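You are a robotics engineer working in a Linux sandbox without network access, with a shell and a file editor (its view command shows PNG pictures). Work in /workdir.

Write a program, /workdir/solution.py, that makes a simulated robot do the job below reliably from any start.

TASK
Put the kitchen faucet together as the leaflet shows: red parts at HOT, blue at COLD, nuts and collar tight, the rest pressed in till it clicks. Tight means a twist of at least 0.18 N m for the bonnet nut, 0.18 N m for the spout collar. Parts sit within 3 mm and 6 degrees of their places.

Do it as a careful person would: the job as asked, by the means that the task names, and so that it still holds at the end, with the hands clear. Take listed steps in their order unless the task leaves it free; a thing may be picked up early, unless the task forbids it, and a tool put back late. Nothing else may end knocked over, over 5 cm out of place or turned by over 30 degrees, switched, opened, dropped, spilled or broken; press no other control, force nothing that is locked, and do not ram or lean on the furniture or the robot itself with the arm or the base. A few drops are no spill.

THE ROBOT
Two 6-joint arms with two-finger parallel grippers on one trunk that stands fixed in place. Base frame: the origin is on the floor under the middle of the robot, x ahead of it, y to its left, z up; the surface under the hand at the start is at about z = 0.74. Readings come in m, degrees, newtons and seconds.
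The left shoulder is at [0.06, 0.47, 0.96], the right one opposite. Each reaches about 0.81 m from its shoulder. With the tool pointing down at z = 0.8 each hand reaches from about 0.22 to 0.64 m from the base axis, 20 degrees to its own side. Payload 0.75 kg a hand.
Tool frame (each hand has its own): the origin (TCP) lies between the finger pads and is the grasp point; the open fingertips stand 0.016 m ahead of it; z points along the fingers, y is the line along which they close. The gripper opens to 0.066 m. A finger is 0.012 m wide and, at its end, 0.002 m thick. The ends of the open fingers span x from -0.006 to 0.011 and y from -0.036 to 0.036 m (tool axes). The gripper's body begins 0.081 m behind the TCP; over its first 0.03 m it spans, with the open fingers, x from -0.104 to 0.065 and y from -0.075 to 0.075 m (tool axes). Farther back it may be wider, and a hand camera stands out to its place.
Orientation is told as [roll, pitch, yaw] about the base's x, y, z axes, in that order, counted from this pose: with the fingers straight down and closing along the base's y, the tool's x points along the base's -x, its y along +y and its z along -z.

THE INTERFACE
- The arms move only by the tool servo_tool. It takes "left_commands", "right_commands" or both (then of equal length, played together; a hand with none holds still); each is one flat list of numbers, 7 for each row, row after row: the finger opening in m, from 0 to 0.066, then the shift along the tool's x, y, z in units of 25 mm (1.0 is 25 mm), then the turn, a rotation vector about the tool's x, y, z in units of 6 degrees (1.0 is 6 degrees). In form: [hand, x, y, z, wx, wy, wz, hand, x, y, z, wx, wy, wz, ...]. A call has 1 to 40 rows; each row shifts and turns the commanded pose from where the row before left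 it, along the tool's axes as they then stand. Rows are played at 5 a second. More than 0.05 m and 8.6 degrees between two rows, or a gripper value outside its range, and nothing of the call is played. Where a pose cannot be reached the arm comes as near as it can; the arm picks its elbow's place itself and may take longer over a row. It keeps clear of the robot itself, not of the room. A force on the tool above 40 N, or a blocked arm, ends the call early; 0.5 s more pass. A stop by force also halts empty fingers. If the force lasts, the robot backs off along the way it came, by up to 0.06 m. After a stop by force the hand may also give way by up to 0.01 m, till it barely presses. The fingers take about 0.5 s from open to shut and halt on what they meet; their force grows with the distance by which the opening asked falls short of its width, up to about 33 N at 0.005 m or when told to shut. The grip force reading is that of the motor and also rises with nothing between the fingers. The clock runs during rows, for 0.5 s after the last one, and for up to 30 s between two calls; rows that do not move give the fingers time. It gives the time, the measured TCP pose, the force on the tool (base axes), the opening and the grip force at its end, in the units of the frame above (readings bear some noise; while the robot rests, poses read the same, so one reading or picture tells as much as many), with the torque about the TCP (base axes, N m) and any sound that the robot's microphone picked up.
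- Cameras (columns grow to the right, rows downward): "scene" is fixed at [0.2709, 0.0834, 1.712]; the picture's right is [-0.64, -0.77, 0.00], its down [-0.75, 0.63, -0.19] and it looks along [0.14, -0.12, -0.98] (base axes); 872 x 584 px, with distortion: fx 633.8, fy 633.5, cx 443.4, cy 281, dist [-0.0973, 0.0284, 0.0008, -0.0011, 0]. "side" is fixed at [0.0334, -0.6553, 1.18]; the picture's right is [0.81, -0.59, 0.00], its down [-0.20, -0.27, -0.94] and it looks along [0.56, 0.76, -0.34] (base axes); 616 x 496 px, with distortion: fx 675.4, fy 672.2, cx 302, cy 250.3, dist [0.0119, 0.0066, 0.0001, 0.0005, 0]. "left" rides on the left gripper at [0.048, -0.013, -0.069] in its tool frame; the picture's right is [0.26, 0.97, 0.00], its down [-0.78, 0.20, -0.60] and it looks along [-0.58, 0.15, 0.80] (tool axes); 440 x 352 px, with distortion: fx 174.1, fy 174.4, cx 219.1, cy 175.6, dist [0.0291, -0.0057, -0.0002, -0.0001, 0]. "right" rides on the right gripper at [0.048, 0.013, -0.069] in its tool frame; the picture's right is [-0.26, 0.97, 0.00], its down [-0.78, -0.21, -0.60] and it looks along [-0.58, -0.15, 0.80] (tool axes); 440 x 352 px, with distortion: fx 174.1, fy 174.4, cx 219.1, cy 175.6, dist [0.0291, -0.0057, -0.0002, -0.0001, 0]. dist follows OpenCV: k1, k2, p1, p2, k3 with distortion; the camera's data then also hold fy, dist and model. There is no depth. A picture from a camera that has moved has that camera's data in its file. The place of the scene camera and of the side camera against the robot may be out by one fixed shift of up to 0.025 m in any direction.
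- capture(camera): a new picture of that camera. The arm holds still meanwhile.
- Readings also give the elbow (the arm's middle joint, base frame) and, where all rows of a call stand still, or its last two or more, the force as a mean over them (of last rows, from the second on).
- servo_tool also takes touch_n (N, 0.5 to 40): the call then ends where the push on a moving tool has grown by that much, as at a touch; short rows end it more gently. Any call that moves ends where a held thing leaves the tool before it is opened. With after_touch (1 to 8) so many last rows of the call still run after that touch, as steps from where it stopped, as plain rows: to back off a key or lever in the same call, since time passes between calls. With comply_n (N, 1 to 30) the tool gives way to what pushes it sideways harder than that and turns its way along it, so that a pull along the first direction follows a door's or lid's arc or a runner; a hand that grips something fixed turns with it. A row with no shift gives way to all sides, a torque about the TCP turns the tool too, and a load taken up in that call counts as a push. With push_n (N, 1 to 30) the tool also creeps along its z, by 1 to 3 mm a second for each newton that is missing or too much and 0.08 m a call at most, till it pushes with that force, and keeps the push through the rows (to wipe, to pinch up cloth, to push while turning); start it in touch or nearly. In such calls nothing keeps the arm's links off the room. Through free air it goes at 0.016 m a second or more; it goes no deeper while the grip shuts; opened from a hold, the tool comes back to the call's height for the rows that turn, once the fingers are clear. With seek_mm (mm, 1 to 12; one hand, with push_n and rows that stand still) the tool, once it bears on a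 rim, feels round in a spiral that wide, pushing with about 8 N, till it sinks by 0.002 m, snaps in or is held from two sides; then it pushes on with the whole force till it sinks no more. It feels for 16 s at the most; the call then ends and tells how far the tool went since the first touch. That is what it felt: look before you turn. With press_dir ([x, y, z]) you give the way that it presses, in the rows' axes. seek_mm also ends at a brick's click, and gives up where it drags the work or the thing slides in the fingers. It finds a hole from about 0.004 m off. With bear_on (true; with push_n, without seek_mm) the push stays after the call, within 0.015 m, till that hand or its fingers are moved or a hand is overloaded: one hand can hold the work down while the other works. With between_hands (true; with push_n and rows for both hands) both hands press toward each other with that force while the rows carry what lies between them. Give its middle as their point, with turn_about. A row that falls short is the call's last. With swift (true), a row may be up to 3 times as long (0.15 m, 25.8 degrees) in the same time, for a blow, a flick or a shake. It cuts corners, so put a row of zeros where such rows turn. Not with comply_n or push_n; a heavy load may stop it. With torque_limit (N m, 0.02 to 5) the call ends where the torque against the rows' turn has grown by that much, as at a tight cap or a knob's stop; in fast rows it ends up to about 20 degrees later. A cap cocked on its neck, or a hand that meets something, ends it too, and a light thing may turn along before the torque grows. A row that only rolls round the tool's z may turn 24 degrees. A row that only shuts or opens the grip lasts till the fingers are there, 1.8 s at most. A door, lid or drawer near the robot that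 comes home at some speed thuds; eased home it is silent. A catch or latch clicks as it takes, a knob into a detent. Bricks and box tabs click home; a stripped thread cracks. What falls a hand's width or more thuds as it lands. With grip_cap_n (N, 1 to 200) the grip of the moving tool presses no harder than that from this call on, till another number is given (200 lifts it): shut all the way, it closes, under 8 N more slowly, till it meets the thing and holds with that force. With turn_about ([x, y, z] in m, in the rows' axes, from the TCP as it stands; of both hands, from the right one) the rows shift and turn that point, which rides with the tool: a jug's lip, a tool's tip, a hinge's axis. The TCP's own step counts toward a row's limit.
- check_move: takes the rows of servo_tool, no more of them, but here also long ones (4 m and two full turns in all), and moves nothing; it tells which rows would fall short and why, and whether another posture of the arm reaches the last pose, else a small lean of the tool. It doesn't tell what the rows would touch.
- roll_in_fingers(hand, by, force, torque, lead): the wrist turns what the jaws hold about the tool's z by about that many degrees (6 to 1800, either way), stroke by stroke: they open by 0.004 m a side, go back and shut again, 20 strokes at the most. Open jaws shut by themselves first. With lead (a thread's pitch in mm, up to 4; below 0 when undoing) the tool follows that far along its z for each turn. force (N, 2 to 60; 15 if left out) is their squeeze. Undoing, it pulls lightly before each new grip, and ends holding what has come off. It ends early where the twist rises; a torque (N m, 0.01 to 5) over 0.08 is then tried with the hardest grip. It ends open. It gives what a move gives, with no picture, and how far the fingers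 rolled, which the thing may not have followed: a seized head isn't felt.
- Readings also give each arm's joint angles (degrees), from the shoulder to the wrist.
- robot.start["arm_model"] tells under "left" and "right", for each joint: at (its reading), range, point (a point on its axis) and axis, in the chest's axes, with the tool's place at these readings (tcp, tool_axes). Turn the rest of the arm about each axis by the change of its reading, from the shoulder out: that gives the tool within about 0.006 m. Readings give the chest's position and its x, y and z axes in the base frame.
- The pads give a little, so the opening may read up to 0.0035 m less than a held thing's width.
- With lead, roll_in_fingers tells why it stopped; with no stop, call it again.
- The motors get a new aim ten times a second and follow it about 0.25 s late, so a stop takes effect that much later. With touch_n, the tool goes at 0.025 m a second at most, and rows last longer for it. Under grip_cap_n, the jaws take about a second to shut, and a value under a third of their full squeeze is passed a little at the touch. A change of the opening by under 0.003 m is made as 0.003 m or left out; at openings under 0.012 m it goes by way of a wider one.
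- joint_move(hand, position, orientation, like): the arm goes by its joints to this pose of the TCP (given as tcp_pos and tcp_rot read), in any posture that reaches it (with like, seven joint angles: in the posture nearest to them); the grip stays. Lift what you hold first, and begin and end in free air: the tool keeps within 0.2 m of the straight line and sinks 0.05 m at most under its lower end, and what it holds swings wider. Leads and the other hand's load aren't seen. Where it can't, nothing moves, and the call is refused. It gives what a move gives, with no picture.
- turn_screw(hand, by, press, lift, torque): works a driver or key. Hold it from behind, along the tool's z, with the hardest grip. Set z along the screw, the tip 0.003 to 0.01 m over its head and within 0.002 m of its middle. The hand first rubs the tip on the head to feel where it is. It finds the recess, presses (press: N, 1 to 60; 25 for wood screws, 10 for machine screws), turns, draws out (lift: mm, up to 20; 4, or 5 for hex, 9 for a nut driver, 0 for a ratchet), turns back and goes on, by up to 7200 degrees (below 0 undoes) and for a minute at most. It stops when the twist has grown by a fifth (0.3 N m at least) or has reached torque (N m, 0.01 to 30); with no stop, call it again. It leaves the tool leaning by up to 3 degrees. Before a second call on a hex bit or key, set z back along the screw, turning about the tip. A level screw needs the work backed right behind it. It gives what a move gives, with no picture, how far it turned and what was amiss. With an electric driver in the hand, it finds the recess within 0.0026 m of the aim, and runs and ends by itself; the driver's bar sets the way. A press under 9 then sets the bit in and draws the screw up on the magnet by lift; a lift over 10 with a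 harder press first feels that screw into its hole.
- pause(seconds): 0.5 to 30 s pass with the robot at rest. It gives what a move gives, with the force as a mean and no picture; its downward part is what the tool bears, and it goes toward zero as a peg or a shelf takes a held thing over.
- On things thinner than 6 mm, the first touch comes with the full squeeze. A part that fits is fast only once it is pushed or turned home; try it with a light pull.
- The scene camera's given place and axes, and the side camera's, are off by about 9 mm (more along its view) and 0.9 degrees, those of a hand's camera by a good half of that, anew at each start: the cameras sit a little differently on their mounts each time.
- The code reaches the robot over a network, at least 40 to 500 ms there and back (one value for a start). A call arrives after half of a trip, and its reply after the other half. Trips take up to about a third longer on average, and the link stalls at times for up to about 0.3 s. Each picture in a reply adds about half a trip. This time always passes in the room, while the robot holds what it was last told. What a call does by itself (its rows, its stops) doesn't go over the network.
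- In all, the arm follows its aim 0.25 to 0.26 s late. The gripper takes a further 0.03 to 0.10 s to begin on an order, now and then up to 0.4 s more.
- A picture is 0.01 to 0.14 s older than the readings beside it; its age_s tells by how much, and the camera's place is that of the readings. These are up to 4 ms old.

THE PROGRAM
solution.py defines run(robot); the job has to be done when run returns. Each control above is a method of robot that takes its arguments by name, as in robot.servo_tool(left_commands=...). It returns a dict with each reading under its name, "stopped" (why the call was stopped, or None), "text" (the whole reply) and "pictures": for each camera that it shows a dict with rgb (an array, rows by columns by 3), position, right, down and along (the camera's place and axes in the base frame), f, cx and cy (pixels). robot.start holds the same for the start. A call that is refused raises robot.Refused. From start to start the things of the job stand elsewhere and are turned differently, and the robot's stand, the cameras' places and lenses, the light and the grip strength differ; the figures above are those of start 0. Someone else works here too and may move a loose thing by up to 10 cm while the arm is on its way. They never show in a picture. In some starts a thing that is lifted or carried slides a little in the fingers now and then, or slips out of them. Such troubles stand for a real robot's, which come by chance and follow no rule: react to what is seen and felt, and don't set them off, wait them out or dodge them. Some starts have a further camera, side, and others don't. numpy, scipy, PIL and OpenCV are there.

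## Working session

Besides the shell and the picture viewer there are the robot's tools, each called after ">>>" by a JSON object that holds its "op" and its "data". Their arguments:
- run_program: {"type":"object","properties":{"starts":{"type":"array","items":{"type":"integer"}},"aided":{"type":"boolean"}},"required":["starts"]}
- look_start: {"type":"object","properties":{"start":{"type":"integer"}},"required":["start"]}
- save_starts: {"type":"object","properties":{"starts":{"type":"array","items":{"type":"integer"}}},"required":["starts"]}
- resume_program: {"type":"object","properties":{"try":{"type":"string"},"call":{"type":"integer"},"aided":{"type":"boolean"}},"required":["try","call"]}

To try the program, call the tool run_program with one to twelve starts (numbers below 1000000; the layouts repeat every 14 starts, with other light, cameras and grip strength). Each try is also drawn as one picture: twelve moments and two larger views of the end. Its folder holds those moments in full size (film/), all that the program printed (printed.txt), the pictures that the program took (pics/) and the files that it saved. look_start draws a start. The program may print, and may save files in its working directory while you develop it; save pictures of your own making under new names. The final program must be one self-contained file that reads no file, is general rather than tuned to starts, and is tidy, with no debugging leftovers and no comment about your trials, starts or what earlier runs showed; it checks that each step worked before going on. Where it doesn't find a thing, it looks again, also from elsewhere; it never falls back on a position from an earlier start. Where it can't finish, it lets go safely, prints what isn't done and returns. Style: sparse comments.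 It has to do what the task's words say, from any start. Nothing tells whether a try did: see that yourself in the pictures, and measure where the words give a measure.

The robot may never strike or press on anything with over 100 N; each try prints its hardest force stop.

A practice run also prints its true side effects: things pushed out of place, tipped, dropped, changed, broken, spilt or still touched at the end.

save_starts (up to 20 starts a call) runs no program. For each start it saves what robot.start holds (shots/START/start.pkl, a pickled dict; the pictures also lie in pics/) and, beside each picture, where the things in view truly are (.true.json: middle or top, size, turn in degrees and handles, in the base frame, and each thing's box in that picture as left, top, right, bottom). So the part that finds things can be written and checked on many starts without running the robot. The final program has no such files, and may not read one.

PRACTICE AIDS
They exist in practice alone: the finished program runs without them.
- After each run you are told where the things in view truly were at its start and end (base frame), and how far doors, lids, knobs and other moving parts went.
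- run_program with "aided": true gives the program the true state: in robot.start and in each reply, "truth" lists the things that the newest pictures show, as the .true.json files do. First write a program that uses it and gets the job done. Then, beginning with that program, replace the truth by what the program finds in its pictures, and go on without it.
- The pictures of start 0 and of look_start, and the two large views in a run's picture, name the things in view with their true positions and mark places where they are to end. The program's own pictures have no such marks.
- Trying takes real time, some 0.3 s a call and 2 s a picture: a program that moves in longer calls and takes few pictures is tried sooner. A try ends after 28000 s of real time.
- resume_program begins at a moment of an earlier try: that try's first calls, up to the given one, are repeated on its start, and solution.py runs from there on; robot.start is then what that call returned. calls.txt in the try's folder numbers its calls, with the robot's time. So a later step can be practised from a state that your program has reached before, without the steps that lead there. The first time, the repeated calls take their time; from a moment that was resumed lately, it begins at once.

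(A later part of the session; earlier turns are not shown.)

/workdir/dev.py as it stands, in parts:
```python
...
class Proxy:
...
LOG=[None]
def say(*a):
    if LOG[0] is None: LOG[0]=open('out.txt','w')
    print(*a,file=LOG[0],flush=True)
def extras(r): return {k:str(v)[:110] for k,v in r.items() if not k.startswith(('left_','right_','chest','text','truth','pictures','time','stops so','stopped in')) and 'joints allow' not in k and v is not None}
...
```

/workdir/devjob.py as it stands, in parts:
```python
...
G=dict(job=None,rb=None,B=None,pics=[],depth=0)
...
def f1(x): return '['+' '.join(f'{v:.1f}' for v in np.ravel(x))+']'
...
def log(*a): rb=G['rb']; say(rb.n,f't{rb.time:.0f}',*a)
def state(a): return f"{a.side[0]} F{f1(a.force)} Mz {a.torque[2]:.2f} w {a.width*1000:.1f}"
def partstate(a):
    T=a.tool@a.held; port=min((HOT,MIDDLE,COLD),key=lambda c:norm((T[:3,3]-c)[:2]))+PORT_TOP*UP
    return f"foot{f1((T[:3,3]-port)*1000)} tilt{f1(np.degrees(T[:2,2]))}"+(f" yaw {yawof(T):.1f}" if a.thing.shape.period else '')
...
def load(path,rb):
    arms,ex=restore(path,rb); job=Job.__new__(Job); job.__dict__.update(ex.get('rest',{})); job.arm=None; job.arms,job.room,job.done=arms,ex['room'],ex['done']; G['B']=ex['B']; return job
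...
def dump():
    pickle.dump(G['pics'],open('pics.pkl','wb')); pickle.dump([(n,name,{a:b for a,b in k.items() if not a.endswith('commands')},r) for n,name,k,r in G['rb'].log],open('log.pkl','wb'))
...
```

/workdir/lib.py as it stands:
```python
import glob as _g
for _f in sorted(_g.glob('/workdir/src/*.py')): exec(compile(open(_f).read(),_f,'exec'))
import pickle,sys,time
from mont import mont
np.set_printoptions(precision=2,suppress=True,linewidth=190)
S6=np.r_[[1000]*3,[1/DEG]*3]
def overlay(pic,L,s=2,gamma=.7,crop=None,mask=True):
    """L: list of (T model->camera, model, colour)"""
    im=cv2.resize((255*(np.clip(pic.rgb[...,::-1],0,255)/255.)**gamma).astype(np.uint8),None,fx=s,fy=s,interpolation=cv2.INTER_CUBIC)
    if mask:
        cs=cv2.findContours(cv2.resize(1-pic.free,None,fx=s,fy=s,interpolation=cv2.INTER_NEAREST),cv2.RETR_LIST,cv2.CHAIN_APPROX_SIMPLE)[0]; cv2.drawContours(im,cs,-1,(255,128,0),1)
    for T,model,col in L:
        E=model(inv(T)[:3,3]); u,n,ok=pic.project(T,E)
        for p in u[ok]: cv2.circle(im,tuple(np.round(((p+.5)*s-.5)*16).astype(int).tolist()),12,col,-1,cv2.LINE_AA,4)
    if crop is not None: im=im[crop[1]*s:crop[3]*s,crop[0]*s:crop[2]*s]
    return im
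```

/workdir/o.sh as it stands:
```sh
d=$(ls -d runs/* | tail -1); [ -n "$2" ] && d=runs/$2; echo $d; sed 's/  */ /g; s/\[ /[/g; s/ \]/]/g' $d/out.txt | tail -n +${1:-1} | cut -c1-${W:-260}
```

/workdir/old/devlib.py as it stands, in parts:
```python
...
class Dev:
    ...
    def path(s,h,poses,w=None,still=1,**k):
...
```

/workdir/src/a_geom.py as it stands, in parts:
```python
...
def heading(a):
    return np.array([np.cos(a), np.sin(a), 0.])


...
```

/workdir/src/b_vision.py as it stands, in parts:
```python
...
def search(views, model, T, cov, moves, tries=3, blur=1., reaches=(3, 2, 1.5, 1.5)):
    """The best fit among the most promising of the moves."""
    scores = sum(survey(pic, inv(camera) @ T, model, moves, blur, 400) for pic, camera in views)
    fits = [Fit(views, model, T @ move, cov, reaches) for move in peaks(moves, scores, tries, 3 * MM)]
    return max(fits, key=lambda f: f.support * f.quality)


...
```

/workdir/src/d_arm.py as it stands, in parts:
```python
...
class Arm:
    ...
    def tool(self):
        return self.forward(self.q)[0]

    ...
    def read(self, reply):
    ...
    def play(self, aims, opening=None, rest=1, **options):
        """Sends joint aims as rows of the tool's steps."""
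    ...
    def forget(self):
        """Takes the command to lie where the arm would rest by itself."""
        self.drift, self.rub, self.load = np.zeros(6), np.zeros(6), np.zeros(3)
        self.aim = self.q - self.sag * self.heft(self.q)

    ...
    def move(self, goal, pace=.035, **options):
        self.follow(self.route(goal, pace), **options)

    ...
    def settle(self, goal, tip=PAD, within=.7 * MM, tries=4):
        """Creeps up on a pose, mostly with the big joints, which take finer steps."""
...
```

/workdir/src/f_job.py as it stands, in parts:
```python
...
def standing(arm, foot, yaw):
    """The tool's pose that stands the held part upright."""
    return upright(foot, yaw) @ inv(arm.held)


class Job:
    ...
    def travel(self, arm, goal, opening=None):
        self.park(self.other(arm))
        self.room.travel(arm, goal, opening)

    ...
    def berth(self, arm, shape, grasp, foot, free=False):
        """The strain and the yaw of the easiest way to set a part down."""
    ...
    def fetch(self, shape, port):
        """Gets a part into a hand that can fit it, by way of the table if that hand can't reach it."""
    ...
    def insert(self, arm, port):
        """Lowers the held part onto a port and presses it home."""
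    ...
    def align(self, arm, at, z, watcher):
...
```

```bash
cd /workdir && for s in 40 41 42 43 45 46 47 48 49 50 51; do echo "== $s"; W=170 sh o.sh 1 027_start$s | awk '/STEP 3/,/STEP 4/' | grep -E "push" | sed -E 's/t[0-9]+ push //; s/Mz.*foot/ /; s/tilt.*//; s/F\[[^]]*\]//' | tr -s ' ' | tr '\n' ';' | cut -c1-420; echo; done
```

```text
== 40
189 0 l [1.1 0.4 4.7] ;190 0 l [2.6 -1.3 0.9] ;191 4 l [2.7 -1.3 0.8] ;192 0 l [1.3 -0.1 0.4] ;193 0 l [0.2 0.2 0.0] ;194 0 l [0.2 1.3 12.3] ;204 0 l [-0.4 0.2 3.9] ;205 0 l [1.2 -0.1 0.1] ;206 4 l [-0.4 1.0 -4.6] ;207 0 l [-0.4 1.0 -4.6] ;

== 41
200 0 l [-0.1 1.0 1.9] ;201 0 l [1.8 -0.6 1.8] ;202 4 l [2.0 -0.7 1.7] ;203 0 l [-0.5 0.7 1.0] ;204 0 l [-0.5 0.3 0.8] ;205 0 l [-0.9 -0.1 13.5] ;210 0 l [-0.6 -0.1 2.0] ;211 0 l [-0.0 -0.1 0.4] ;212 4 l [0.1 -0.3 0.1] ;213 0 l [-2.2 2.2 -4.3] ;214 0 l [-1.7 1.9 -4.6] ;215 0 l [-1.5 1.4 10.3] ;225 0 l [1.5 -2.2 12.0] ;226 3 l [1.1 -1.7 11.7] ;227 6 l [-0.1 -0.1 11.4] ;228 0 l [-0.1 -0.2 11.5] ;229 0 l [-1.6 -0.5 16.0

== 42
180 0 l [1.2 0.4 4.2] ;181 0 l [3.2 -0.2 0.3] ;182 4 l [-0.4 0.3 -6.5] ;183 0 l [-0.2 0.2 -6.5] ;

== 43
194 0 l [-0.9 0.6 4.7] ;195 0 l [-0.1 0.0 -4.0] ;196 4 l [0.1 -0.1 -5.3] ;197 0 l [0.0 -0.1 -5.2] ;

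== 45
197 0 l [0.6 0.9 4.9] ;198 0 l [-0.0 0.4 -4.8] ;199 4 l [-0.1 0.6 -4.6] ;200 0 l [-0.3 0.6 -4.5] ;

== 46
180 0 l [-0.1 -0.1 4.0] ;181 0 l [1.5 -0.4 1.1] ;182 4 l [1.7 -0.4 0.9] ;183 0 l [-0.4 1.2 -1.6] ;184 0 l [-0.9 1.1 -4.6] ;185 0 l [0.3 -1.7 18.3] ;195 0 l [-0.0 0.6 4.2] ;196 0 l [1.1 -0.3 1.7] ;197 4 l [1.3 -0.5 1.5] ;198 0 l [0.1 0.6 1.3] ;199 0 l [-0.4 1.1 0.9] ;200 0 l [-1.6 -0.8 13.1] ;207 0 l [-0.5 -1.4 5.4] ;208 0 l [0.4 -2.2 1.2] ;209 4 l [0.4 -2.2 1.1] ;210 0 l [-0.5 -1.6 1.4] ;211 0 l [0.2 -2.2 2.1] ;212 0

== 47
181 0 r [1.2 -1.1 3.9] ;182 0 r [3.4 0.6 0.4] ;183 4 r [3.0 -0.0 0.1] ;184 0 r [-0.1 -1.5 -0.5] ;185 0 r [0.3 -1.4 0.0] ;186 0 r [0.2 0.0 11.7] ;190 0 r [0.5 0.5 2.9] ;191 0 r [0.0 0.3 -5.4] ;192 4 r [0.1 0.2 -5.3] ;193 0 r [0.1 0.2 -5.3] ;

== 48
202 0 r [-2.0 0.6 4.6] ;203 0 r [-1.1 1.9 0.9] ;204 4 r [-0.5 2.3 0.8] ;205 0 r [-1.4 -0.1 0.2] ;206 0 r [-1.2 -0.9 -0.3] ;207 0 r [-1.0 -0.5 14.5] ;213 0 r [-1.4 -1.5 1.3] ;214 0 r [-1.0 -1.1 -4.7] ;215 4 r [-0.9 -1.1 -4.8] ;216 0 r [-1.0 -1.2 -4.7] ;

== 49
212 0 l [-0.4 -1.4 7.2] ;213 3 l [-2.9 0.9 4.0] ;214 0 l [-0.6 0.8 -4.7] ;215 4 l [-0.5 0.8 -4.8] ;216 0 l [-0.6 0.8 -4.7] ;

== 50
207 0 r [0.5 0.8 6.1] ;208 3 r [-1.8 -2.3 0.6] ;209 0 r [0.3 0.0 -3.5] ;210 4 r [0.2 -0.1 -3.6] ;211 0 r [0.2 0.0 -3.7] ;

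== 51
186 0 r [-0.5 0.3 5.6] ;187 3 r [-2.0 -2.4 0.9] ;188 0 r [-0.7 -1.1 -3.9] ;189 4 r [-0.7 -1.1 -3.9] ;190 0 r [-0.7 -1.2 -3.9] ;
```

```bash
cd /workdir && cat > solution.py <<'E'
import sys; sys.path.insert(0,'/workdir')
from devjob import *
def run(robot):
    rb=Proxy(robot); LOG[0]=None; G.update(rb=rb,B=None,pics=[])
    try:
        job=G['job']=load('/workdir/runs/027_start44/ck_3.pkl',rb)
        for a in job.arms: a.read(robot.start) if a.side+'_tcp_pos' in robot.start else None
        arm=job.fetch(COLLAR,MIDDLE); r=RECIPES[COLLAR]
        _,yaw=job.berth(arm,COLLAR,inv(arm.held),MIDDLE+(PORT_TOP+r.home)*UP)
        at=lambda z,s=0: standing(arm,MIDDLE+s+(PORT_TOP+z)*UP,yaw)
        level=lambda:(arm.tool@arm.held)[2,3]-PORT_TOP
        push=lambda z,f,s=0: arm.move(at(z,s),.004,load=-f*UP,tip=arm.held[:3,3])
        job.travel(arm,at(.027))
        for k in range(10):
            s=2.2*MM*heading(k*1.26)
            log('--- try',k,f1(s*1000))
            job.align(arm,at,.012,None)
            push(.003,0); arm.settle(at(.003,s),arm.held[:3,3],.5*MM); push(-.002,0,s)
            if level()>-.003:
                if k%2==0:
                    t0=rb.time
                    rep=rb.servo_tool(**{arm.side+'_commands':[0,0,0,0,0,0,0]*3},push_n=5,seek_mm=4,press_dir=(-arm.tool[2,:3]).tolist())
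                    arm.read(rep); log('SEEK',f'{rb.time-t0:.1f}s',partstate(arm),state(arm),extras(rep),'lag',f1(np.degrees(arm.q-arm.aim))); arm.forget()
                else:
                    push(level(),3,s)
                    for amp in (.7,1.4,2.1):
                        base=arm.aim
                        arm.play([base+amp*DEG*np.array([0,0,0,np.cos(t),np.sin(t),0]) for t in np.linspace(0,2*np.pi,11)]+[base])
                        log('STIR',amp,partstate(arm),state(arm))
                        if level()<-.003: break
            push(level(),0); push(.014,0)
    except Exception: say(traceback.format_exc())
    finally: dump()
E
ls runs/027_start44 | head -30
```

```text
calls.txt
ck_0.pkl
ck_1.pkl
ck_10.pkl
ck_11.pkl
ck_2.pkl
ck_3.pkl
ck_4.pkl
ck_5.pkl
ck_6.pkl
ck_7.pkl
ck_8.pkl
ck_9.pkl
film
film.png
log.pkl
out.txt
pics
pics.pkl
printed.txt
solution.py
```

>>> {"op": "resume_program", "data": {"try": "027_start44", "call": 171, "aided": true}}

```text
start 44: the program ran to its end; ended at 648 s after 226 calls; force stops 0; side effects: faucet collar is still touched; picture: runs/028_start44/film.png
truly, at the start (base frame, m): red valve cartridge middle [0.419, 0.249, 0.772], turned -89.0 degrees; blue valve cartridge middle [0.474, 0.25, 0.772], turned -89.0 degrees; spout bushing middle [0.426, -0.229, 0.778], turned -97.0 degrees; bonnet nut middle [0.338, 0.261, 0.749], turned -81.0 degrees; bonnet nut middle [0.293, 0.109, 0.749], turned -53.0 degrees; cross handle middle [0.384, -0.084, 0.756], turned -115.0 degrees; cross handle middle [0.343, -0.204, 0.756], turned -58.0 degrees; red index button middle [0.524, 0.251, 0.76], turned -89.0 degrees; blue index button middle [0.569, 0.252, 0.76], turned -89.0 degrees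; spout collar middle [0.319, 0.038, 0.752], turned -105.0 degrees; gooseneck spout middle [0.524, -0.207, 0.852], turned -97.0 degrees; cartridge board middle [0.492, 0.251, 0.749], turned -89.0 degrees; spout board middle [0.504, -0.223, 0.762], turned -97.0 degrees
truly, at the end (base frame, m): red valve cartridge middle [0.51, 0.101, 0.838], turned -90.0 degrees; blue valve cartridge middle [0.51, -0.102, 0.838], turned -179.0 degrees; spout bushing middle [0.51, 0.001, 0.829], turned -95.0 degrees; bonnet nut middle [0.338, 0.261, 0.749], turned -81.0 degrees; bonnet nut middle [0.293, 0.109, 0.749], turned -53.0 degrees; cross handle middle [0.384, -0.084, 0.756], turned -115.0 degrees; cross handle middle [0.343, -0.204, 0.756], turned -58.0 degrees; red index button middle [0.524, 0.252, 0.76], turned -89.0 degrees; blue index button middle [0.569, 0.252, 0.76], turned -89.0 degrees; spout collar middle [0.513, 0.001, 0.856], turned -113.0 degrees; gooseneck spout middle [0.524, -0.207, 0.852], turned -97.0 degrees; spout board middle [0.503, -0.223, 0.762], turned -97.0 degrees; faucet leaflet middle [0.744, 0.086, 0.873], turned -98.0 degrees; cartridge board middle [0.491, 0.251, 0.749], turned -89.0 degrees
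```

```bash
cd /workdir && W=330 sh o.sh 1 | grep -vE "locate" | sed -E 's/reg[^ ]* [^ ]* [^ ]* q/q/; s/ d \[[^]]*\]//' | cut -c1-300
```

```text
runs/028_start44
171 t0 pick right spout collar [-190.4 37.8 740.4] az 60 lean 35 strain 0.8
178 t332 grip r F[-2.8 -8.2 3.3] Mz -0.01 w 38.4 32.4 
181 t336 inspect reg- q 0.72 s 52 w 38.4 foot[-192.7 38.0 -57.5] tilt[0.2 0.4] | true-est [1.3 -0.2 -0.5] yaw -14 tilt 0
182 t341 --- try 0 [2.2 0.0 0.0]
183 t341 inspect q 0.64 s 45 w 38.2 foot[-3.8 -0.5 25.8] tilt[-0.3 0.1] | true-est [1.5 0.5 -0.8] yaw -28 tilt 0
189 t348 inspect q 0.66 s 46 w 38.2 foot[-0.0 1.9 14.1] tilt[0.0 -0.3] | true-est [1.7 0.1 -1.1] yaw -28 tilt 1
194 t353 inspect q 0.55 s 38 w 37.4 foot[-0.5 -1.6 11.2] tilt[0.4 0.4] | true-est [1.1 0.5 -1.2] yaw -24 tilt 1
199 t358 inspect q 0.60 s 42 w 37.4 foot[0.2 0.8 14.7] tilt[-0.0 -0.0] | true-est [1.5 0.2 -0.7] yaw -24 tilt 0
204 t362 inspect q 0.63 s 43 w 37.4 foot[0.9 -0.1 12.2] tilt[0.4 0.1] | true-est [1.7 1.1 -1.2] yaw -24 tilt 1
209 t369 push 0 r F[0.1 -0.2 2.5] Mz 0.06 w 37.4 foot[0.0 0.5 4.9] tilt[0.3 -0.1] 
214 t375 push 0 r F[1.2 2.2 5.7] Mz -0.06 w 37.4 foot[2.7 0.5 0.6] tilt[0.0 -0.3] 
215 t381 SEEK 6.5s foot[-0.4 -0.3 -5.2] tilt[-1.3 -1.6] r F[1.0 3.2 6.2] Mz 0.08 w 37.4 {'stopped': 'stopped in row 3 (right hand): it sank and bears again, or is held from two sides; the commanded pose is now t', 'the right tool went since the first touch': '[-0.0036, -0.0014, -0.0057]'} lag [0.5 -
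216 t382 push 0 r F[-8.8 -10.5 2.2] Mz 0.07 w 37.4 foot[-0.8 -0.8 -5.1] tilt[-0.2 -0.1] 
217 t385 push 0 r F[0.2 1.4 -6.1] Mz -0.03 w 37.4 foot[-1.9 -0.9 6.1] tilt[0.5 0.4] 
217 t385 --- try 1 [0.7 2.1 0.0]
218 t385 inspect q 0.57 s 40 w 37.4 foot[-1.7 -0.8 6.7] tilt[0.5 0.2] | true-est [1.4 0.8 -0.7] yaw -23 tilt 0
224 t391 inspect q 0.61 s 42 w 37.4 foot[-1.5 0.2 10.5] tilt[0.1 -0.1] | true-est [1.2 0.8 -0.5] yaw -23 tilt 0
228 t395 inspect q 0.64 s 44 w 37.4 foot[0.0 -0.0 11.5] tilt[-0.3 -0.0] | true-est [1.6 1.0 -0.5] yaw -23 tilt 0
229 t397 push 0 r F[0.7 2.5 2.5] Mz -0.03 w 37.4 foot[-1.2 1.0 2.2] tilt[-0.1 -0.0] 
234 t403 push 0 r F[-5.5 -8.7 1.0] Mz 0.01 w 37.4 foot[1.2 2.0 0.6] tilt[-0.1 -0.2] 
235 t404 push 3 r F[4.2 3.3 5.0] Mz -0.02 w 37.4 foot[0.9 1.5 0.7] tilt[-0.1 0.1] 
236 t407 STIR 0.7 foot[0.5 2.2 0.8] tilt[-0.0 -0.1] r F[2.0 1.7 4.6] Mz 0.07 w 37.4
237 t411 STIR 1.4 foot[-1.3 -1.2 -5.0] tilt[0.7 0.9] r F[-7.5 -8.8 1.5] Mz 0.00 w 37.4
238 t412 push 0 r F[7.1 8.1 -0.9] Mz -0.05 w 37.4 foot[-1.1 -0.9 -5.3] tilt[0.3 0.4] 
239 t414 push 0 r F[-1.3 -0.8 -4.1] Mz -0.03 w 37.4 foot[-0.7 0.0 15.1] tilt[0.2 0.1] 
239 t414 --- try 2 [-1.8 1.3 0.0]
240 t414 inspect q 0.64 s 44 w 37.4 foot[-0.2 0.5 15.4] tilt[0.5 0.3] | true-est [1.9 0.5 -0.4] yaw -23 tilt 1
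245 t419 inspect q 0.62 s 43 w 37.4 foot[-0.2 0.5 12.3] tilt[0.6 0.3] | true-est [0.9 0.4 -1.3] yaw -23 tilt 1
246 t421 push 0 r F[1.9 0.7 2.1] Mz 0.05 w 37.4 foot[1.7 -1.5 3.9] tilt[-0.1 0.2] 
251 t427 push 0 r F[-0.9 1.8 6.5] Mz -0.06 w 37.4 foot[-2.0 2.3 1.1] tilt[-0.4 -0.1] 
252 t437 SEEK 9.4s foot[-0.2 -0.2 -5.0] tilt[-1.3 -1.1] r F[0.1 0.7 6.6] Mz 0.10 w 37.4 {'stopped': 'stopped in row 3 (right hand): it sank and bears again, or is held from two sides; the commanded pose is now t', 'the right tool went since the first touch': '[0.0015, -0.0031, -0.006]'} lag [0.2 0.2
253 t438 push 0 r F[-10.1 -10.8 2.3] Mz -0.10 w 37.4 foot[-0.5 -0.5 -4.9] tilt[-0.2 0.1] 
254 t440 push 0 r F[0.1 0.7 -5.3] Mz -0.06 w 37.4 foot[-1.2 -0.9 8.1] tilt[0.7 0.6] 
254 t440 --- try 3 [-1.8 -1.3 0.0]
255 t440 inspect q 0.60 s 42 w 37.4 foot[-1.3 -1.1 8.6] tilt[0.5 0.3] | true-est [2.0 1.1 -1.6] yaw -23 tilt 0
260 t445 inspect q 0.59 s 41 w 37.4 foot[-0.6 -1.1 10.7] tilt[0.5 0.3] | true-est [1.2 1.0 -0.7] yaw -23 tilt 0
265 t450 inspect q 0.62 s 43 w 37.4 foot[-2.1 -1.3 9.9] tilt[0.4 0.3] | true-est [1.7 1.2 -0.9] yaw -22 tilt 1
270 t455 inspect q 0.63 s 43 w 37.4 foot[0.2 0.5 13.7] tilt[0.2 -0.1] | true-est [1.4 0.5 -0.7] yaw -22 tilt 0
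271 t458 push 0 r F[-3.8 -6.0 4.7] Mz 0.08 w 37.4 foot[2.4 0.3 10.0] tilt[-0.6 -0.5] 
276 t463 push 0 r F[-7.1 -8.8 3.5] Mz -0.07 w 37.4 foot[-2.0 -1.4 0.0] tilt[-0.2 0.1] 
277 t464 push 3 r F[3.8 2.6 6.3] Mz -0.08 w 37.4 foot[-1.9 -1.6 0.0] tilt[-0.2 0.2] 
278 t468 STIR 0.7 foot[-2.2 -2.4 -4.7] tilt[0.3 0.6] r F[1.6 2.5 3.9] Mz -0.08 w 37.4
279 t469 push 0 r F[-12.8 -13.5 7.8] Mz 0.10 w 37.4 foot[-2.0 -2.0 -4.9] tilt[0.4 0.6] 
280 t472 push 0 r F[0.9 2.0 -5.8] Mz 0.04 w 37.4 foot[-2.5 -1.2 7.9] tilt[0.7 0.6] 
280 t472 --- try 4 [0.7 -2.1 0.0]
281 t472 inspect q 0.57 s 41 w 37.4 foot[-2.0 -0.8 9.0] tilt[1.1 1.1] | true-est [2.6 1.7 -2.0] yaw -23 tilt 0
286 t476 inspect q 0.65 s 47 w 37.4 foot[-0.8 0.9 13.2] tilt[0.5 0.3] | true-est [2.4 1.0 -1.2] yaw -23 tilt 1
291 t481 inspect q 0.63 s 46 w 37.4 foot[-0.9 -0.6 11.3] tilt[0.7 0.6] | true-est [2.6 1.5 -1.3] yaw -23 tilt 1
296 t486 inspect q 0.66 s 47 w 37.4 foot[-0.1 -0.2 11.7] tilt[0.5 -0.1] | true-est [1.8 1.2 -1.7] yaw -23 tilt 1
297 t488 push 0 r F[1.3 0.4 2.8] Mz 0.04 w 37.4 foot[-0.2 0.4 3.5] tilt[0.1 -0.2] 
302 t494 push 0 r F[-1.5 -1.2 4.5] Mz -0.04 w 37.4 foot[0.8 0.1 1.9] tilt[-0.4 -0.3] 
303 t502 SEEK 7.0s foot[-1.1 -1.1 -4.3] tilt[-1.5 -1.7] r F[0.0 1.3 6.1] Mz 0.11 w 37.4 {'stopped': 'stopped in row 3 (right hand): it sank and bears again, or is held from two sides; the commanded pose is now t', 'the right tool went since the first touch': '[-0.0029, -0.002, -0.0064]'} lag [0.5 0.
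304 t503 push 0 r F[-13.0 -13.0 4.3] Mz 0.11 w 37.4 foot[-1.6 -1.4 -4.3] tilt[0.4 0.3] 
305 t505 push 0 r F[0.4 0.2 -5.5] Mz 0.05 w 37.4 foot[-1.3 -1.4 6.6] tilt[0.7 0.5] 
305 t505 --- try 5 [2.2 0.0 0.0]
306 t505 inspect-SLID q 0.65 s 49 w 37.4 foot[3.1 3.2 4.9] tilt[-1.3 -1.5] | true-est [-2.5 -3.3 1.1] yaw -23 tilt 0
309 t508 inspect q 0.63 s 48 w 37.4 foot[-0.2 -0.3 10.9] tilt[0.3 0.4] | true-est [-2.1 -2.7 0.1] yaw -22 tilt 2
310 t510 push 0 r F[1.5 0.6 2.4] Mz 0.03 w 37.4 foot[-0.5 0.3 2.1] tilt[-0.1 -0.2] 
314 t515 push 0 r F[-9.8 -9.8 1.7] Mz -0.01 w 37.4 foot[2.1 0.3 -0.5] tilt[0.0 -0.1] 
315 t516 push 3 r F[-5.3 -5.6 5.8] Mz -0.01 w 37.4 foot[2.1 0.1 -0.4] tilt[0.0 -0.0] 
316 t519 STIR 0.7 foot[1.9 0.4 -0.9] tilt[0.2 -0.2] r F[-0.7 -1.1 5.1] Mz -0.09 w 37.4
317 t522 STIR 1.4 foot[1.3 1.6 -5.2] tilt[-0.0 -0.2] r F[0.7 1.4 -1.8] Mz -0.05 w 37.4
318 t524 push 0 r F[14.2 13.0 -3.6] Mz 0.08 w 37.4 foot[1.6 1.8 -5.3] tilt[-0.4 -0.3] 
319 t526 push 0 r F[-0.8 0.4 -5.4] Mz -0.03 w 37.4 foot[-1.2 -0.4 8.8] tilt[0.2 0.2] 
319 t526 --- try 6 [0.6 2.1 0.0]
320 t526 inspect q 0.61 s 47 w 37.4 foot[-0.9 -0.5 9.5] tilt[-0.1 0.0] | true-est [-1.4 -1.5 0.5] yaw -24 tilt 1
325 t531 inspect q 0.57 s 44 w 37.4 foot[0.1 0.6 13.0] tilt[-0.2 -0.3] | true-est [-1.4 -1.6 0.0] yaw -24 tilt 1
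326 t533 push 0 r F[-1.4 -0.5 3.2] Mz -0.03 w 37.4 foot[-0.3 0.2 -0.1] tilt[-0.1 -0.1] 
331 t539 push 0 r F[-9.9 -9.6 2.0] Mz 0.04 w 37.4 foot[0.1 2.8 -0.4] tilt[-0.2 -0.2] 
332 t546 SEEK 7.0s foot[1.8 1.5 -6.7] tilt[-0.7 -0.3] r F[-3.3 -4.6 6.6] Mz 0.12 w 37.4 {'stopped': 'stopped in row 3 (right hand): it sank and bears again, or is held from two sides; the commanded pose is now t', 'the right tool went since the first touch': '[-0.0002, -0.0011, -0.0051]'} lag [-0.1 
333 t547 push 0 r F[2.7 3.4 -5.3] Mz -0.05 w 37.4 foot[1.1 1.3 -6.2] tilt[-0.3 -0.2] 
334 t550 push 0 r F[1.3 2.3 -5.8] Mz -0.03 w 37.4 foot[-1.3 -1.1 7.8] tilt[0.5 0.3] 
334 t550 --- try 7 [-1.8 1.3 0.0]
335 t550 inspect q 0.55 s 44 w 37.4 foot[-0.6 -0.6 8.9] tilt[0.6 0.5] | true-est [-0.7 -1.5 0.1] yaw -21 tilt 1
340 t555 inspect q 0.51 s 40 w 37.4 foot[0.8 0.6 12.0] tilt[0.2 0.1] | true-est [-1.2 -1.6 -0.0] yaw -21 tilt 0
344 t558 inspect q 0.52 s 41 w 37.4 foot[0.4 -0.1 11.3] tilt[0.4 0.2] | true-est [-1.7 -1.9 0.7] yaw -21 tilt 0
345 t561 push 0 r F[1.5 -0.3 3.0] Mz 0.06 w 37.4 foot[-0.1 -0.5 1.0] tilt[0.3 0.2] 
350 t566 push 0 r F[1.8 1.3 3.1] Mz -0.06 w 37.4 foot[-1.6 2.4 0.8] tilt[-0.3 -0.1] 
351 t568 push 3 r F[1.5 -0.6 3.8] Mz 0.06 w 37.4 foot[-1.4 1.0 -0.5] tilt[0.0 0.0] 
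352 t571 STIR 0.7 foot[-1.2 0.4 -0.4] tilt[0.3 -0.2] r F[7.2 5.9 5.9] Mz -0.05 w 37.4
353 t574 STIR 1.4 foot[-1.3 0.1 -0.8] tilt[0.3 0.1] r F[2.7 1.2 5.7] Mz 0.04 w 37.4
354 t578 STIR 2.1 foot[0.6 0.5 -3.8] tilt[0.1 -0.1] r F[9.2 8.8 -0.6] Mz -0.01 w 37.4
355 t579 push 0 r F[4.3 3.9 -6.4] Mz -0.07 w 37.4 foot[0.7 0.7 -3.9] tilt[-0.1 0.1] 
356 t581 push 0 r F[1.5 0.9 -5.6] Mz 0.08 w 37.4 foot[-1.1 0.7 10.3] tilt[0.3 0.1] 
356 t581 --- try 8 [-1.7 -1.3 0.0]
357 t581 inspect-SLID q 0.39 s 34 w 37.4 foot[-2.4 -0.6 17.0] tilt[4.7 4.5] | true-est [1.0 -0.4 -7.0] yaw -22 tilt 4
363 t587 inspect q 0.30 s 26 w 37.4 foot[-0.7 0.3 10.8] tilt[0.1 -0.0] | true-est [0.4 -1.3 -9.8] yaw -21 tilt 10
367 t591 inspect q 0.35 s 30 w 37.4 foot[-0.1 0.2 12.5] tilt[0.1 -0.1] | true-est [-0.2 -1.3 -10.5] yaw -21 tilt 10
368 t593 push 0 r F[-2.2 -3.9 7.7] Mz 0.05 w 37.4 foot[0.8 -0.3 8.1] tilt[-0.1 -0.1] 
373 t599 push 0 r F[1.8 3.0 7.2] Mz -0.05 w 37.4 foot[-0.5 -0.3 2.1] tilt[-0.4 -0.1] 
374 t615 SEEK 15.3s foot[0.8 0.7 -0.3] tilt[-1.4 -1.1] r F[0.8 1.0 6.9] Mz 0.07 w 37.4 {'stopped': 'stopped in row 3 (right hand): it sank and bears again, or is held from two sides; the commanded pose is now t', 'the right tool went since the first touch': '[0.0008, 0.0007, -0.0025]'} lag [0.1 1.0 
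375 t616 push 0 r F[-5.3 -6.6 1.0] Mz 0.00 w 37.4 foot[0.6 0.4 -0.3] tilt[-0.3 -0.0] 
376 t618 push 0 r F[1.9 2.9 -5.1] Mz -0.01 w 37.4 foot[-1.2 -0.9 8.1] tilt[0.3 0.1] 
376 t618 --- try 9 [0.7 -2.1 0.0]
377 t618 inspect-SLID q 0.54 s 41 w 37.4 foot[-3.9 -3.4 4.7] tilt[1.9 1.9] | true-est [2.6 2.4 -1.7] yaw -24 tilt 0
383 t624 inspect q 0.61 s 48 w 37.4 foot[0.0 -1.7 9.6] tilt[0.2 0.5] | true-est [2.7 1.7 -1.6] yaw -24 tilt 2
385 t626 inspect q 0.57 s 45 w 37.4 foot[0.1 -0.0 11.3] tilt[0.2 0.1] | true-est [2.5 2.0 -2.3] yaw -24 tilt 2
386 t628 push 0 r F[-6.4 -7.6 9.5] Mz -0.08 w 37.4 foot[0.5 1.2 9.8] tilt[-0.4 0.1] 
391 t634 push 0 r F[0.6 -0.2 6.4] Mz 0.01 w 37.4 foot[1.8 -1.1 1.5] tilt[-0.3 -0.1] 
392 t635 push 3 r F[-1.6 -0.6 4.7] Mz 0.00 w 37.4 foot[1.5 -1.3 1.5] tilt[-0.1 0.0] 
393 t638 STIR 0.7 foot[1.8 -1.7 1.5] tilt[-0.3 -0.0] r F[0.5 1.7 4.4] Mz 0.03 w 37.4
394 t642 STIR 1.4 foot[1.9 -1.6 1.2] tilt[-0.4 -0.2] r F[1.6 2.0 5.4] Mz 0.05 w 37.4
395 t645 STIR 2.1 foot[1.2 -1.1 0.7] tilt[0.0 -0.2] r F[4.5 5.0 6.4] Mz 0.02 w 37.4
396 t646 push 0 r F[-7.5 -9.0 0.9] Mz 0.04 w 37.4 foot[1.2 -0.8 0.6] tilt[0.1 0.2] 
397 t648 push 0 r F[1.0 0.4 -5.5] Mz -0.01 w 37.4 foot[1.1 -0.9 9.3] tilt[0.2 0.2] 
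```

```bash
cd /workdir && W=200 sh o.sh 1 027_start40 | awk '/STEP 5/,/STEP 6/' | tail -32; python - <<'E'
import pickle
L=pickle.load(open('/workdir/runs/028_start44/log.pkl','rb'))
for n,name,k,r in L:
    if 'seek_mm' in k: print(r['stopped']); break
E
for s in 40 41 42 43 44 45 46 47 48 49 50 51; do W=200 sh o.sh 1 027_start$s | grep strokes | sed -E 's/.*strokes//' | tr '\n' ';'; echo; done; W=200 sh o.sh 1 027_start47 | grep -E "push (28|32)"
```

```text
483 t794 push 0 r F[-0.9 -0.3 3.4] Mz -0.10 w 34.8 foot[1.1 0.8 -0.4] tilt[-0.2 -0.3] 
484 t795 push 3 r F[3.2 2.1 2.3] Mz -0.09 w 34.8 foot[0.0 -0.2 -3.3] tilt[0.2 -0.0] 
485 t796 push 0 r F[-2.3 -3.2 1.5] Mz 0.07 w 34.8 foot[0.1 -0.5 -4.8] tilt[0.1 0.1] 
486 t797 push 4 r F[-0.8 -2.3 6.5] Mz 0.08 w 34.8 foot[0.6 -0.3 -5.8] tilt[0.0 0.0] 
487 t798 push 0 r F[5.1 5.1 6.8] Mz -0.10 w 34.8 foot[0.7 -0.3 -5.8] tilt[-0.1 0.0] 
489 t802 strokes right 0.0 [99. -1.]
499 t822 stroke 12 13 10 8 9 r F[7.3 7.8 5.5] Mz 0.09 w 34.4
508 t837 stroke 10 12 7 11 12 r F[4.8 3.2 7.2] Mz 0.12 w 34.8
516 t851 stroke 8 12 10 10 11 r F[2.8 3.2 0.2] Mz 0.11 w 34.8
526 t868 stroke 15 12 12 10 9 r F[17.3 13.3 -0.8] Mz 0.09 w 34.8
536 t884 stroke 8 10 13 12 10 r F[13.2 12.0 -0.8] Mz 0.10 w 36.6
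546 t900 stroke 11 14 13 11 11 r F[0.5 0.0 -0.1] Mz 0.11 w 37.4
556 t915 stroke 9 8 12 15 10 r F[11.0 8.4 -0.1] Mz 0.10 w 34.8
566 t932 stroke 12 12 9 10 12 r F[10.0 8.0 0.2] Mz 0.12 w 34.8
576 t948 stroke 4 14 11 12 11 r F[16.5 13.4 -0.4] Mz 0.11 w 34.8
586 t965 stroke 7 3 11 12 12 r F[15.5 13.2 -0.4] Mz 0.12 w 34.8
596 t981 stroke 3 2 9 11 12 r F[16.4 14.3 0.4] Mz 0.12 w 34.8
605 t997 TROUBLE Trouble stopped in row 4 (right hand): the held thing left the tool; the commanded pose is now the measured one
606 t998 GAVE UP the right hand can't reach [0.02 -0.11 0.89]
607 t1006 stroke 9 22 42 9 r F[21.4 16.0 0.2] Mz 0.09 w 33.7
FINAL spout bushing | true-est [0.1 -1.2 0.0] yaw 5 tilt 0
FINAL red cartridge | true-est [0.0 0.2 0.0] yaw -19 tilt 0
FINAL blue cartridge | true-est [0.2 0.4 0.0] yaw 264 tilt 0
FINAL spout collar | true-est [0.1 -0.2 0.3] yaw -22 tilt 0
FINAL bonnet nut | true-est [0.0 0.2 0.0] yaw -24 tilt 0
FINAL bonnet nut | true-est [0.2 -0.6 0.0] yaw -23 tilt 0
FINAL spout | true-est [75.6 -195.2 -67.0] yaw 5 tilt 1
FINAL cross handle | true-est [-177.8 -186.0 -109.7] yaw -12 tilt 0
FINAL cross handle | true-est [-151.7 -87.8 -109.7] yaw 17 tilt 0
FINAL red button | true-est [-1.1 128.2 -124.3] yaw -4 tilt 0
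FINAL blue button | true-est [43.9 328.4 -124.3] yaw -4 tilt 0
610 t1006 END done 5 cpu 93
stopped in row 3 (right hand): it sank and bears again, or is held from two sides; the commanded pose is now the measured one
 left 28.0 [-16. -76.]; left 20.0 [11. -89.]; right 0.0 [99. -1.];
 left 28.0 [-16. -76.]; left 20.0 [11. -89.]; right 20.0 [89. -11.];
 left 28.0 [-17. -77.]; left 20.0 [20. -100.]; right 10.0 [89. -11.];
 left 28.0 [-16. -76.]; left 20.0 [20. -100.]; right 20.0 [89. -11.];
 left 28.0 [-16. -76.]; left 20.0 [21. -99.]; right 10.0 [99. -21.];
 right 28.0 [76. 16.]; left 20.0 [11. -89.]; right 0.0 [99. 59.];
 left 28.0 [-16. -76.]; left 20.0 [11. -89.]; right 20.0 [89. -11.];
 left 28.0 [-16. -76.]; left 20.0 [21. -99.]; left 20.0 [21. -99.]; right 10.0 [89. -11.];
 right 28.0 [77. 17.]; left 20.0 [11. -89.]; right 20.0 [100. -20.];
 left 42.0 [-6. -66.]; left 20.0 [11. -89.]; right 20.0 [89. -11.];
 left 28.0 [-16. -76.]; left 20.0 [10. -90.]; right 20.0 [89. -11.];
 left 28.0 [-17. -77.]; left 20.0 [10. -90.]; right 0.0 [99. 59.];
722 t1363 push 28 r F[11.0 7.9 23.6] Mz 0.08 w 26.9 foot[-0.5 -1.6 16.5] tilt[0.1 0.2] yaw 0.1 
723 t1364 push 32 r F[3.0 3.0 25.6] Mz 0.12 w 26.9 foot[-0.6 -1.6 16.3] tilt[0.1 0.3] yaw 0.1 snap
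```

```bash
cd /workdir && python - <<'E'
import glob,re,collections,numpy as np
Q=collections.defaultdict(list); TR=collections.defaultdict(list); CK=collections.defaultdict(list)
for f in sorted(glob.glob('runs/027_*/out.txt')):
    sh=None
    for l in open(f):
        m=re.search(r'STEP \d+ (.*) cpu',l)
        if m: sh=m.group(1)
        m=re.search(r'inspect.* q ([\d.]+) s (\d+)',l)
        if m:
            Q[sh].append((float(m.group(1)),int(m.group(2))))
            t=re.search(r'true-est \[(.*?)\]',l)
            if t: TR[sh].append([float(x) for x in t.group(1).split()])
        m=re.search(r'CHECK.* rise (\S+) q (\S+)',l)
        if m: CK[sh].append((float(m.group(1)),float(m.group(2))))
np.set_printoptions(precision=2,suppress=True,linewidth=200)
for k,v in Q.items():
    v=np.array(v); t=np.array(TR[k]); c=np.array(CK[k])
    print(k,len(v),'q',np.percentile(v[:,0],[0,5,50,95]),'s',np.percentile(v[:,1],[0,50]),'err med',np.median(t,0),'sd',t.std(0),'| rise',c[:,0].min(),c[:,0].max(),'q',c[:,1].min())
E
```

```text
spout bushing 51 q [0.36 0.37 0.46 0.56] s [27. 34.] err med [ 0.1 -0.3  0.4] sd [0.82 0.79 0.6 ] | rise -0.4 1.0 q 0.53
red cartridge 43 q [0.48 0.51 0.6  0.67] s [44. 59.] err med [ 0.2  0.  -0.4] sd [0.91 0.41 0.61] | rise -0.3 1.3 q 0.47
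blue cartridge 73 q [0.53 0.59 0.66 0.72] s [46. 61.] err med [ 0.1 -0.2 -0.2] sd [0.61 0.64 0.77] | rise -0.4 0.5 q 0.56
spout collar 100 q [0.43 0.49 0.6  0.74] s [30. 43.] err med [ 0.6 -1.3 -0.9] sd [1.64 1.3  1.13] | rise -1.5 3.1 q 0.58
bonnet nut 93 q [0.51 0.56 0.68 0.81] s [48. 62.] err med [ 0.4 -0.2 -0.3] sd [0.59 0.51 0.62] | rise -0.3 1.4 q 0.49
spout 94 q [0.41 0.49 0.59 0.72] s [ 48.  180.5] err med [1.9 0.2 2.4] sd [1.03 1.7  1.5 ] | rise -2.7 -1.2 q 0.59
cross handle 70 q [0.48 0.53 0.61 0.66] s [49. 61.] err med [ 0.15  0.05 -1.45] sd [1.64 1.65 1.82] | rise 0.0 1.1 q 0.52
red button 26 q [0.45 0.46 0.57 0.71] s [10. 13.] err med [ 0.5 -0.5  0.5] sd [0.46 0.41 0.37] | rise -1.2 -0.4 q 0.74
blue button 37 q [0.62 0.71 0.8  0.97] s [13. 18.] err med [1. 0. 0.] sd [0.71 0.59 0.73] | rise -0.6 -0.1 q 0.54
```

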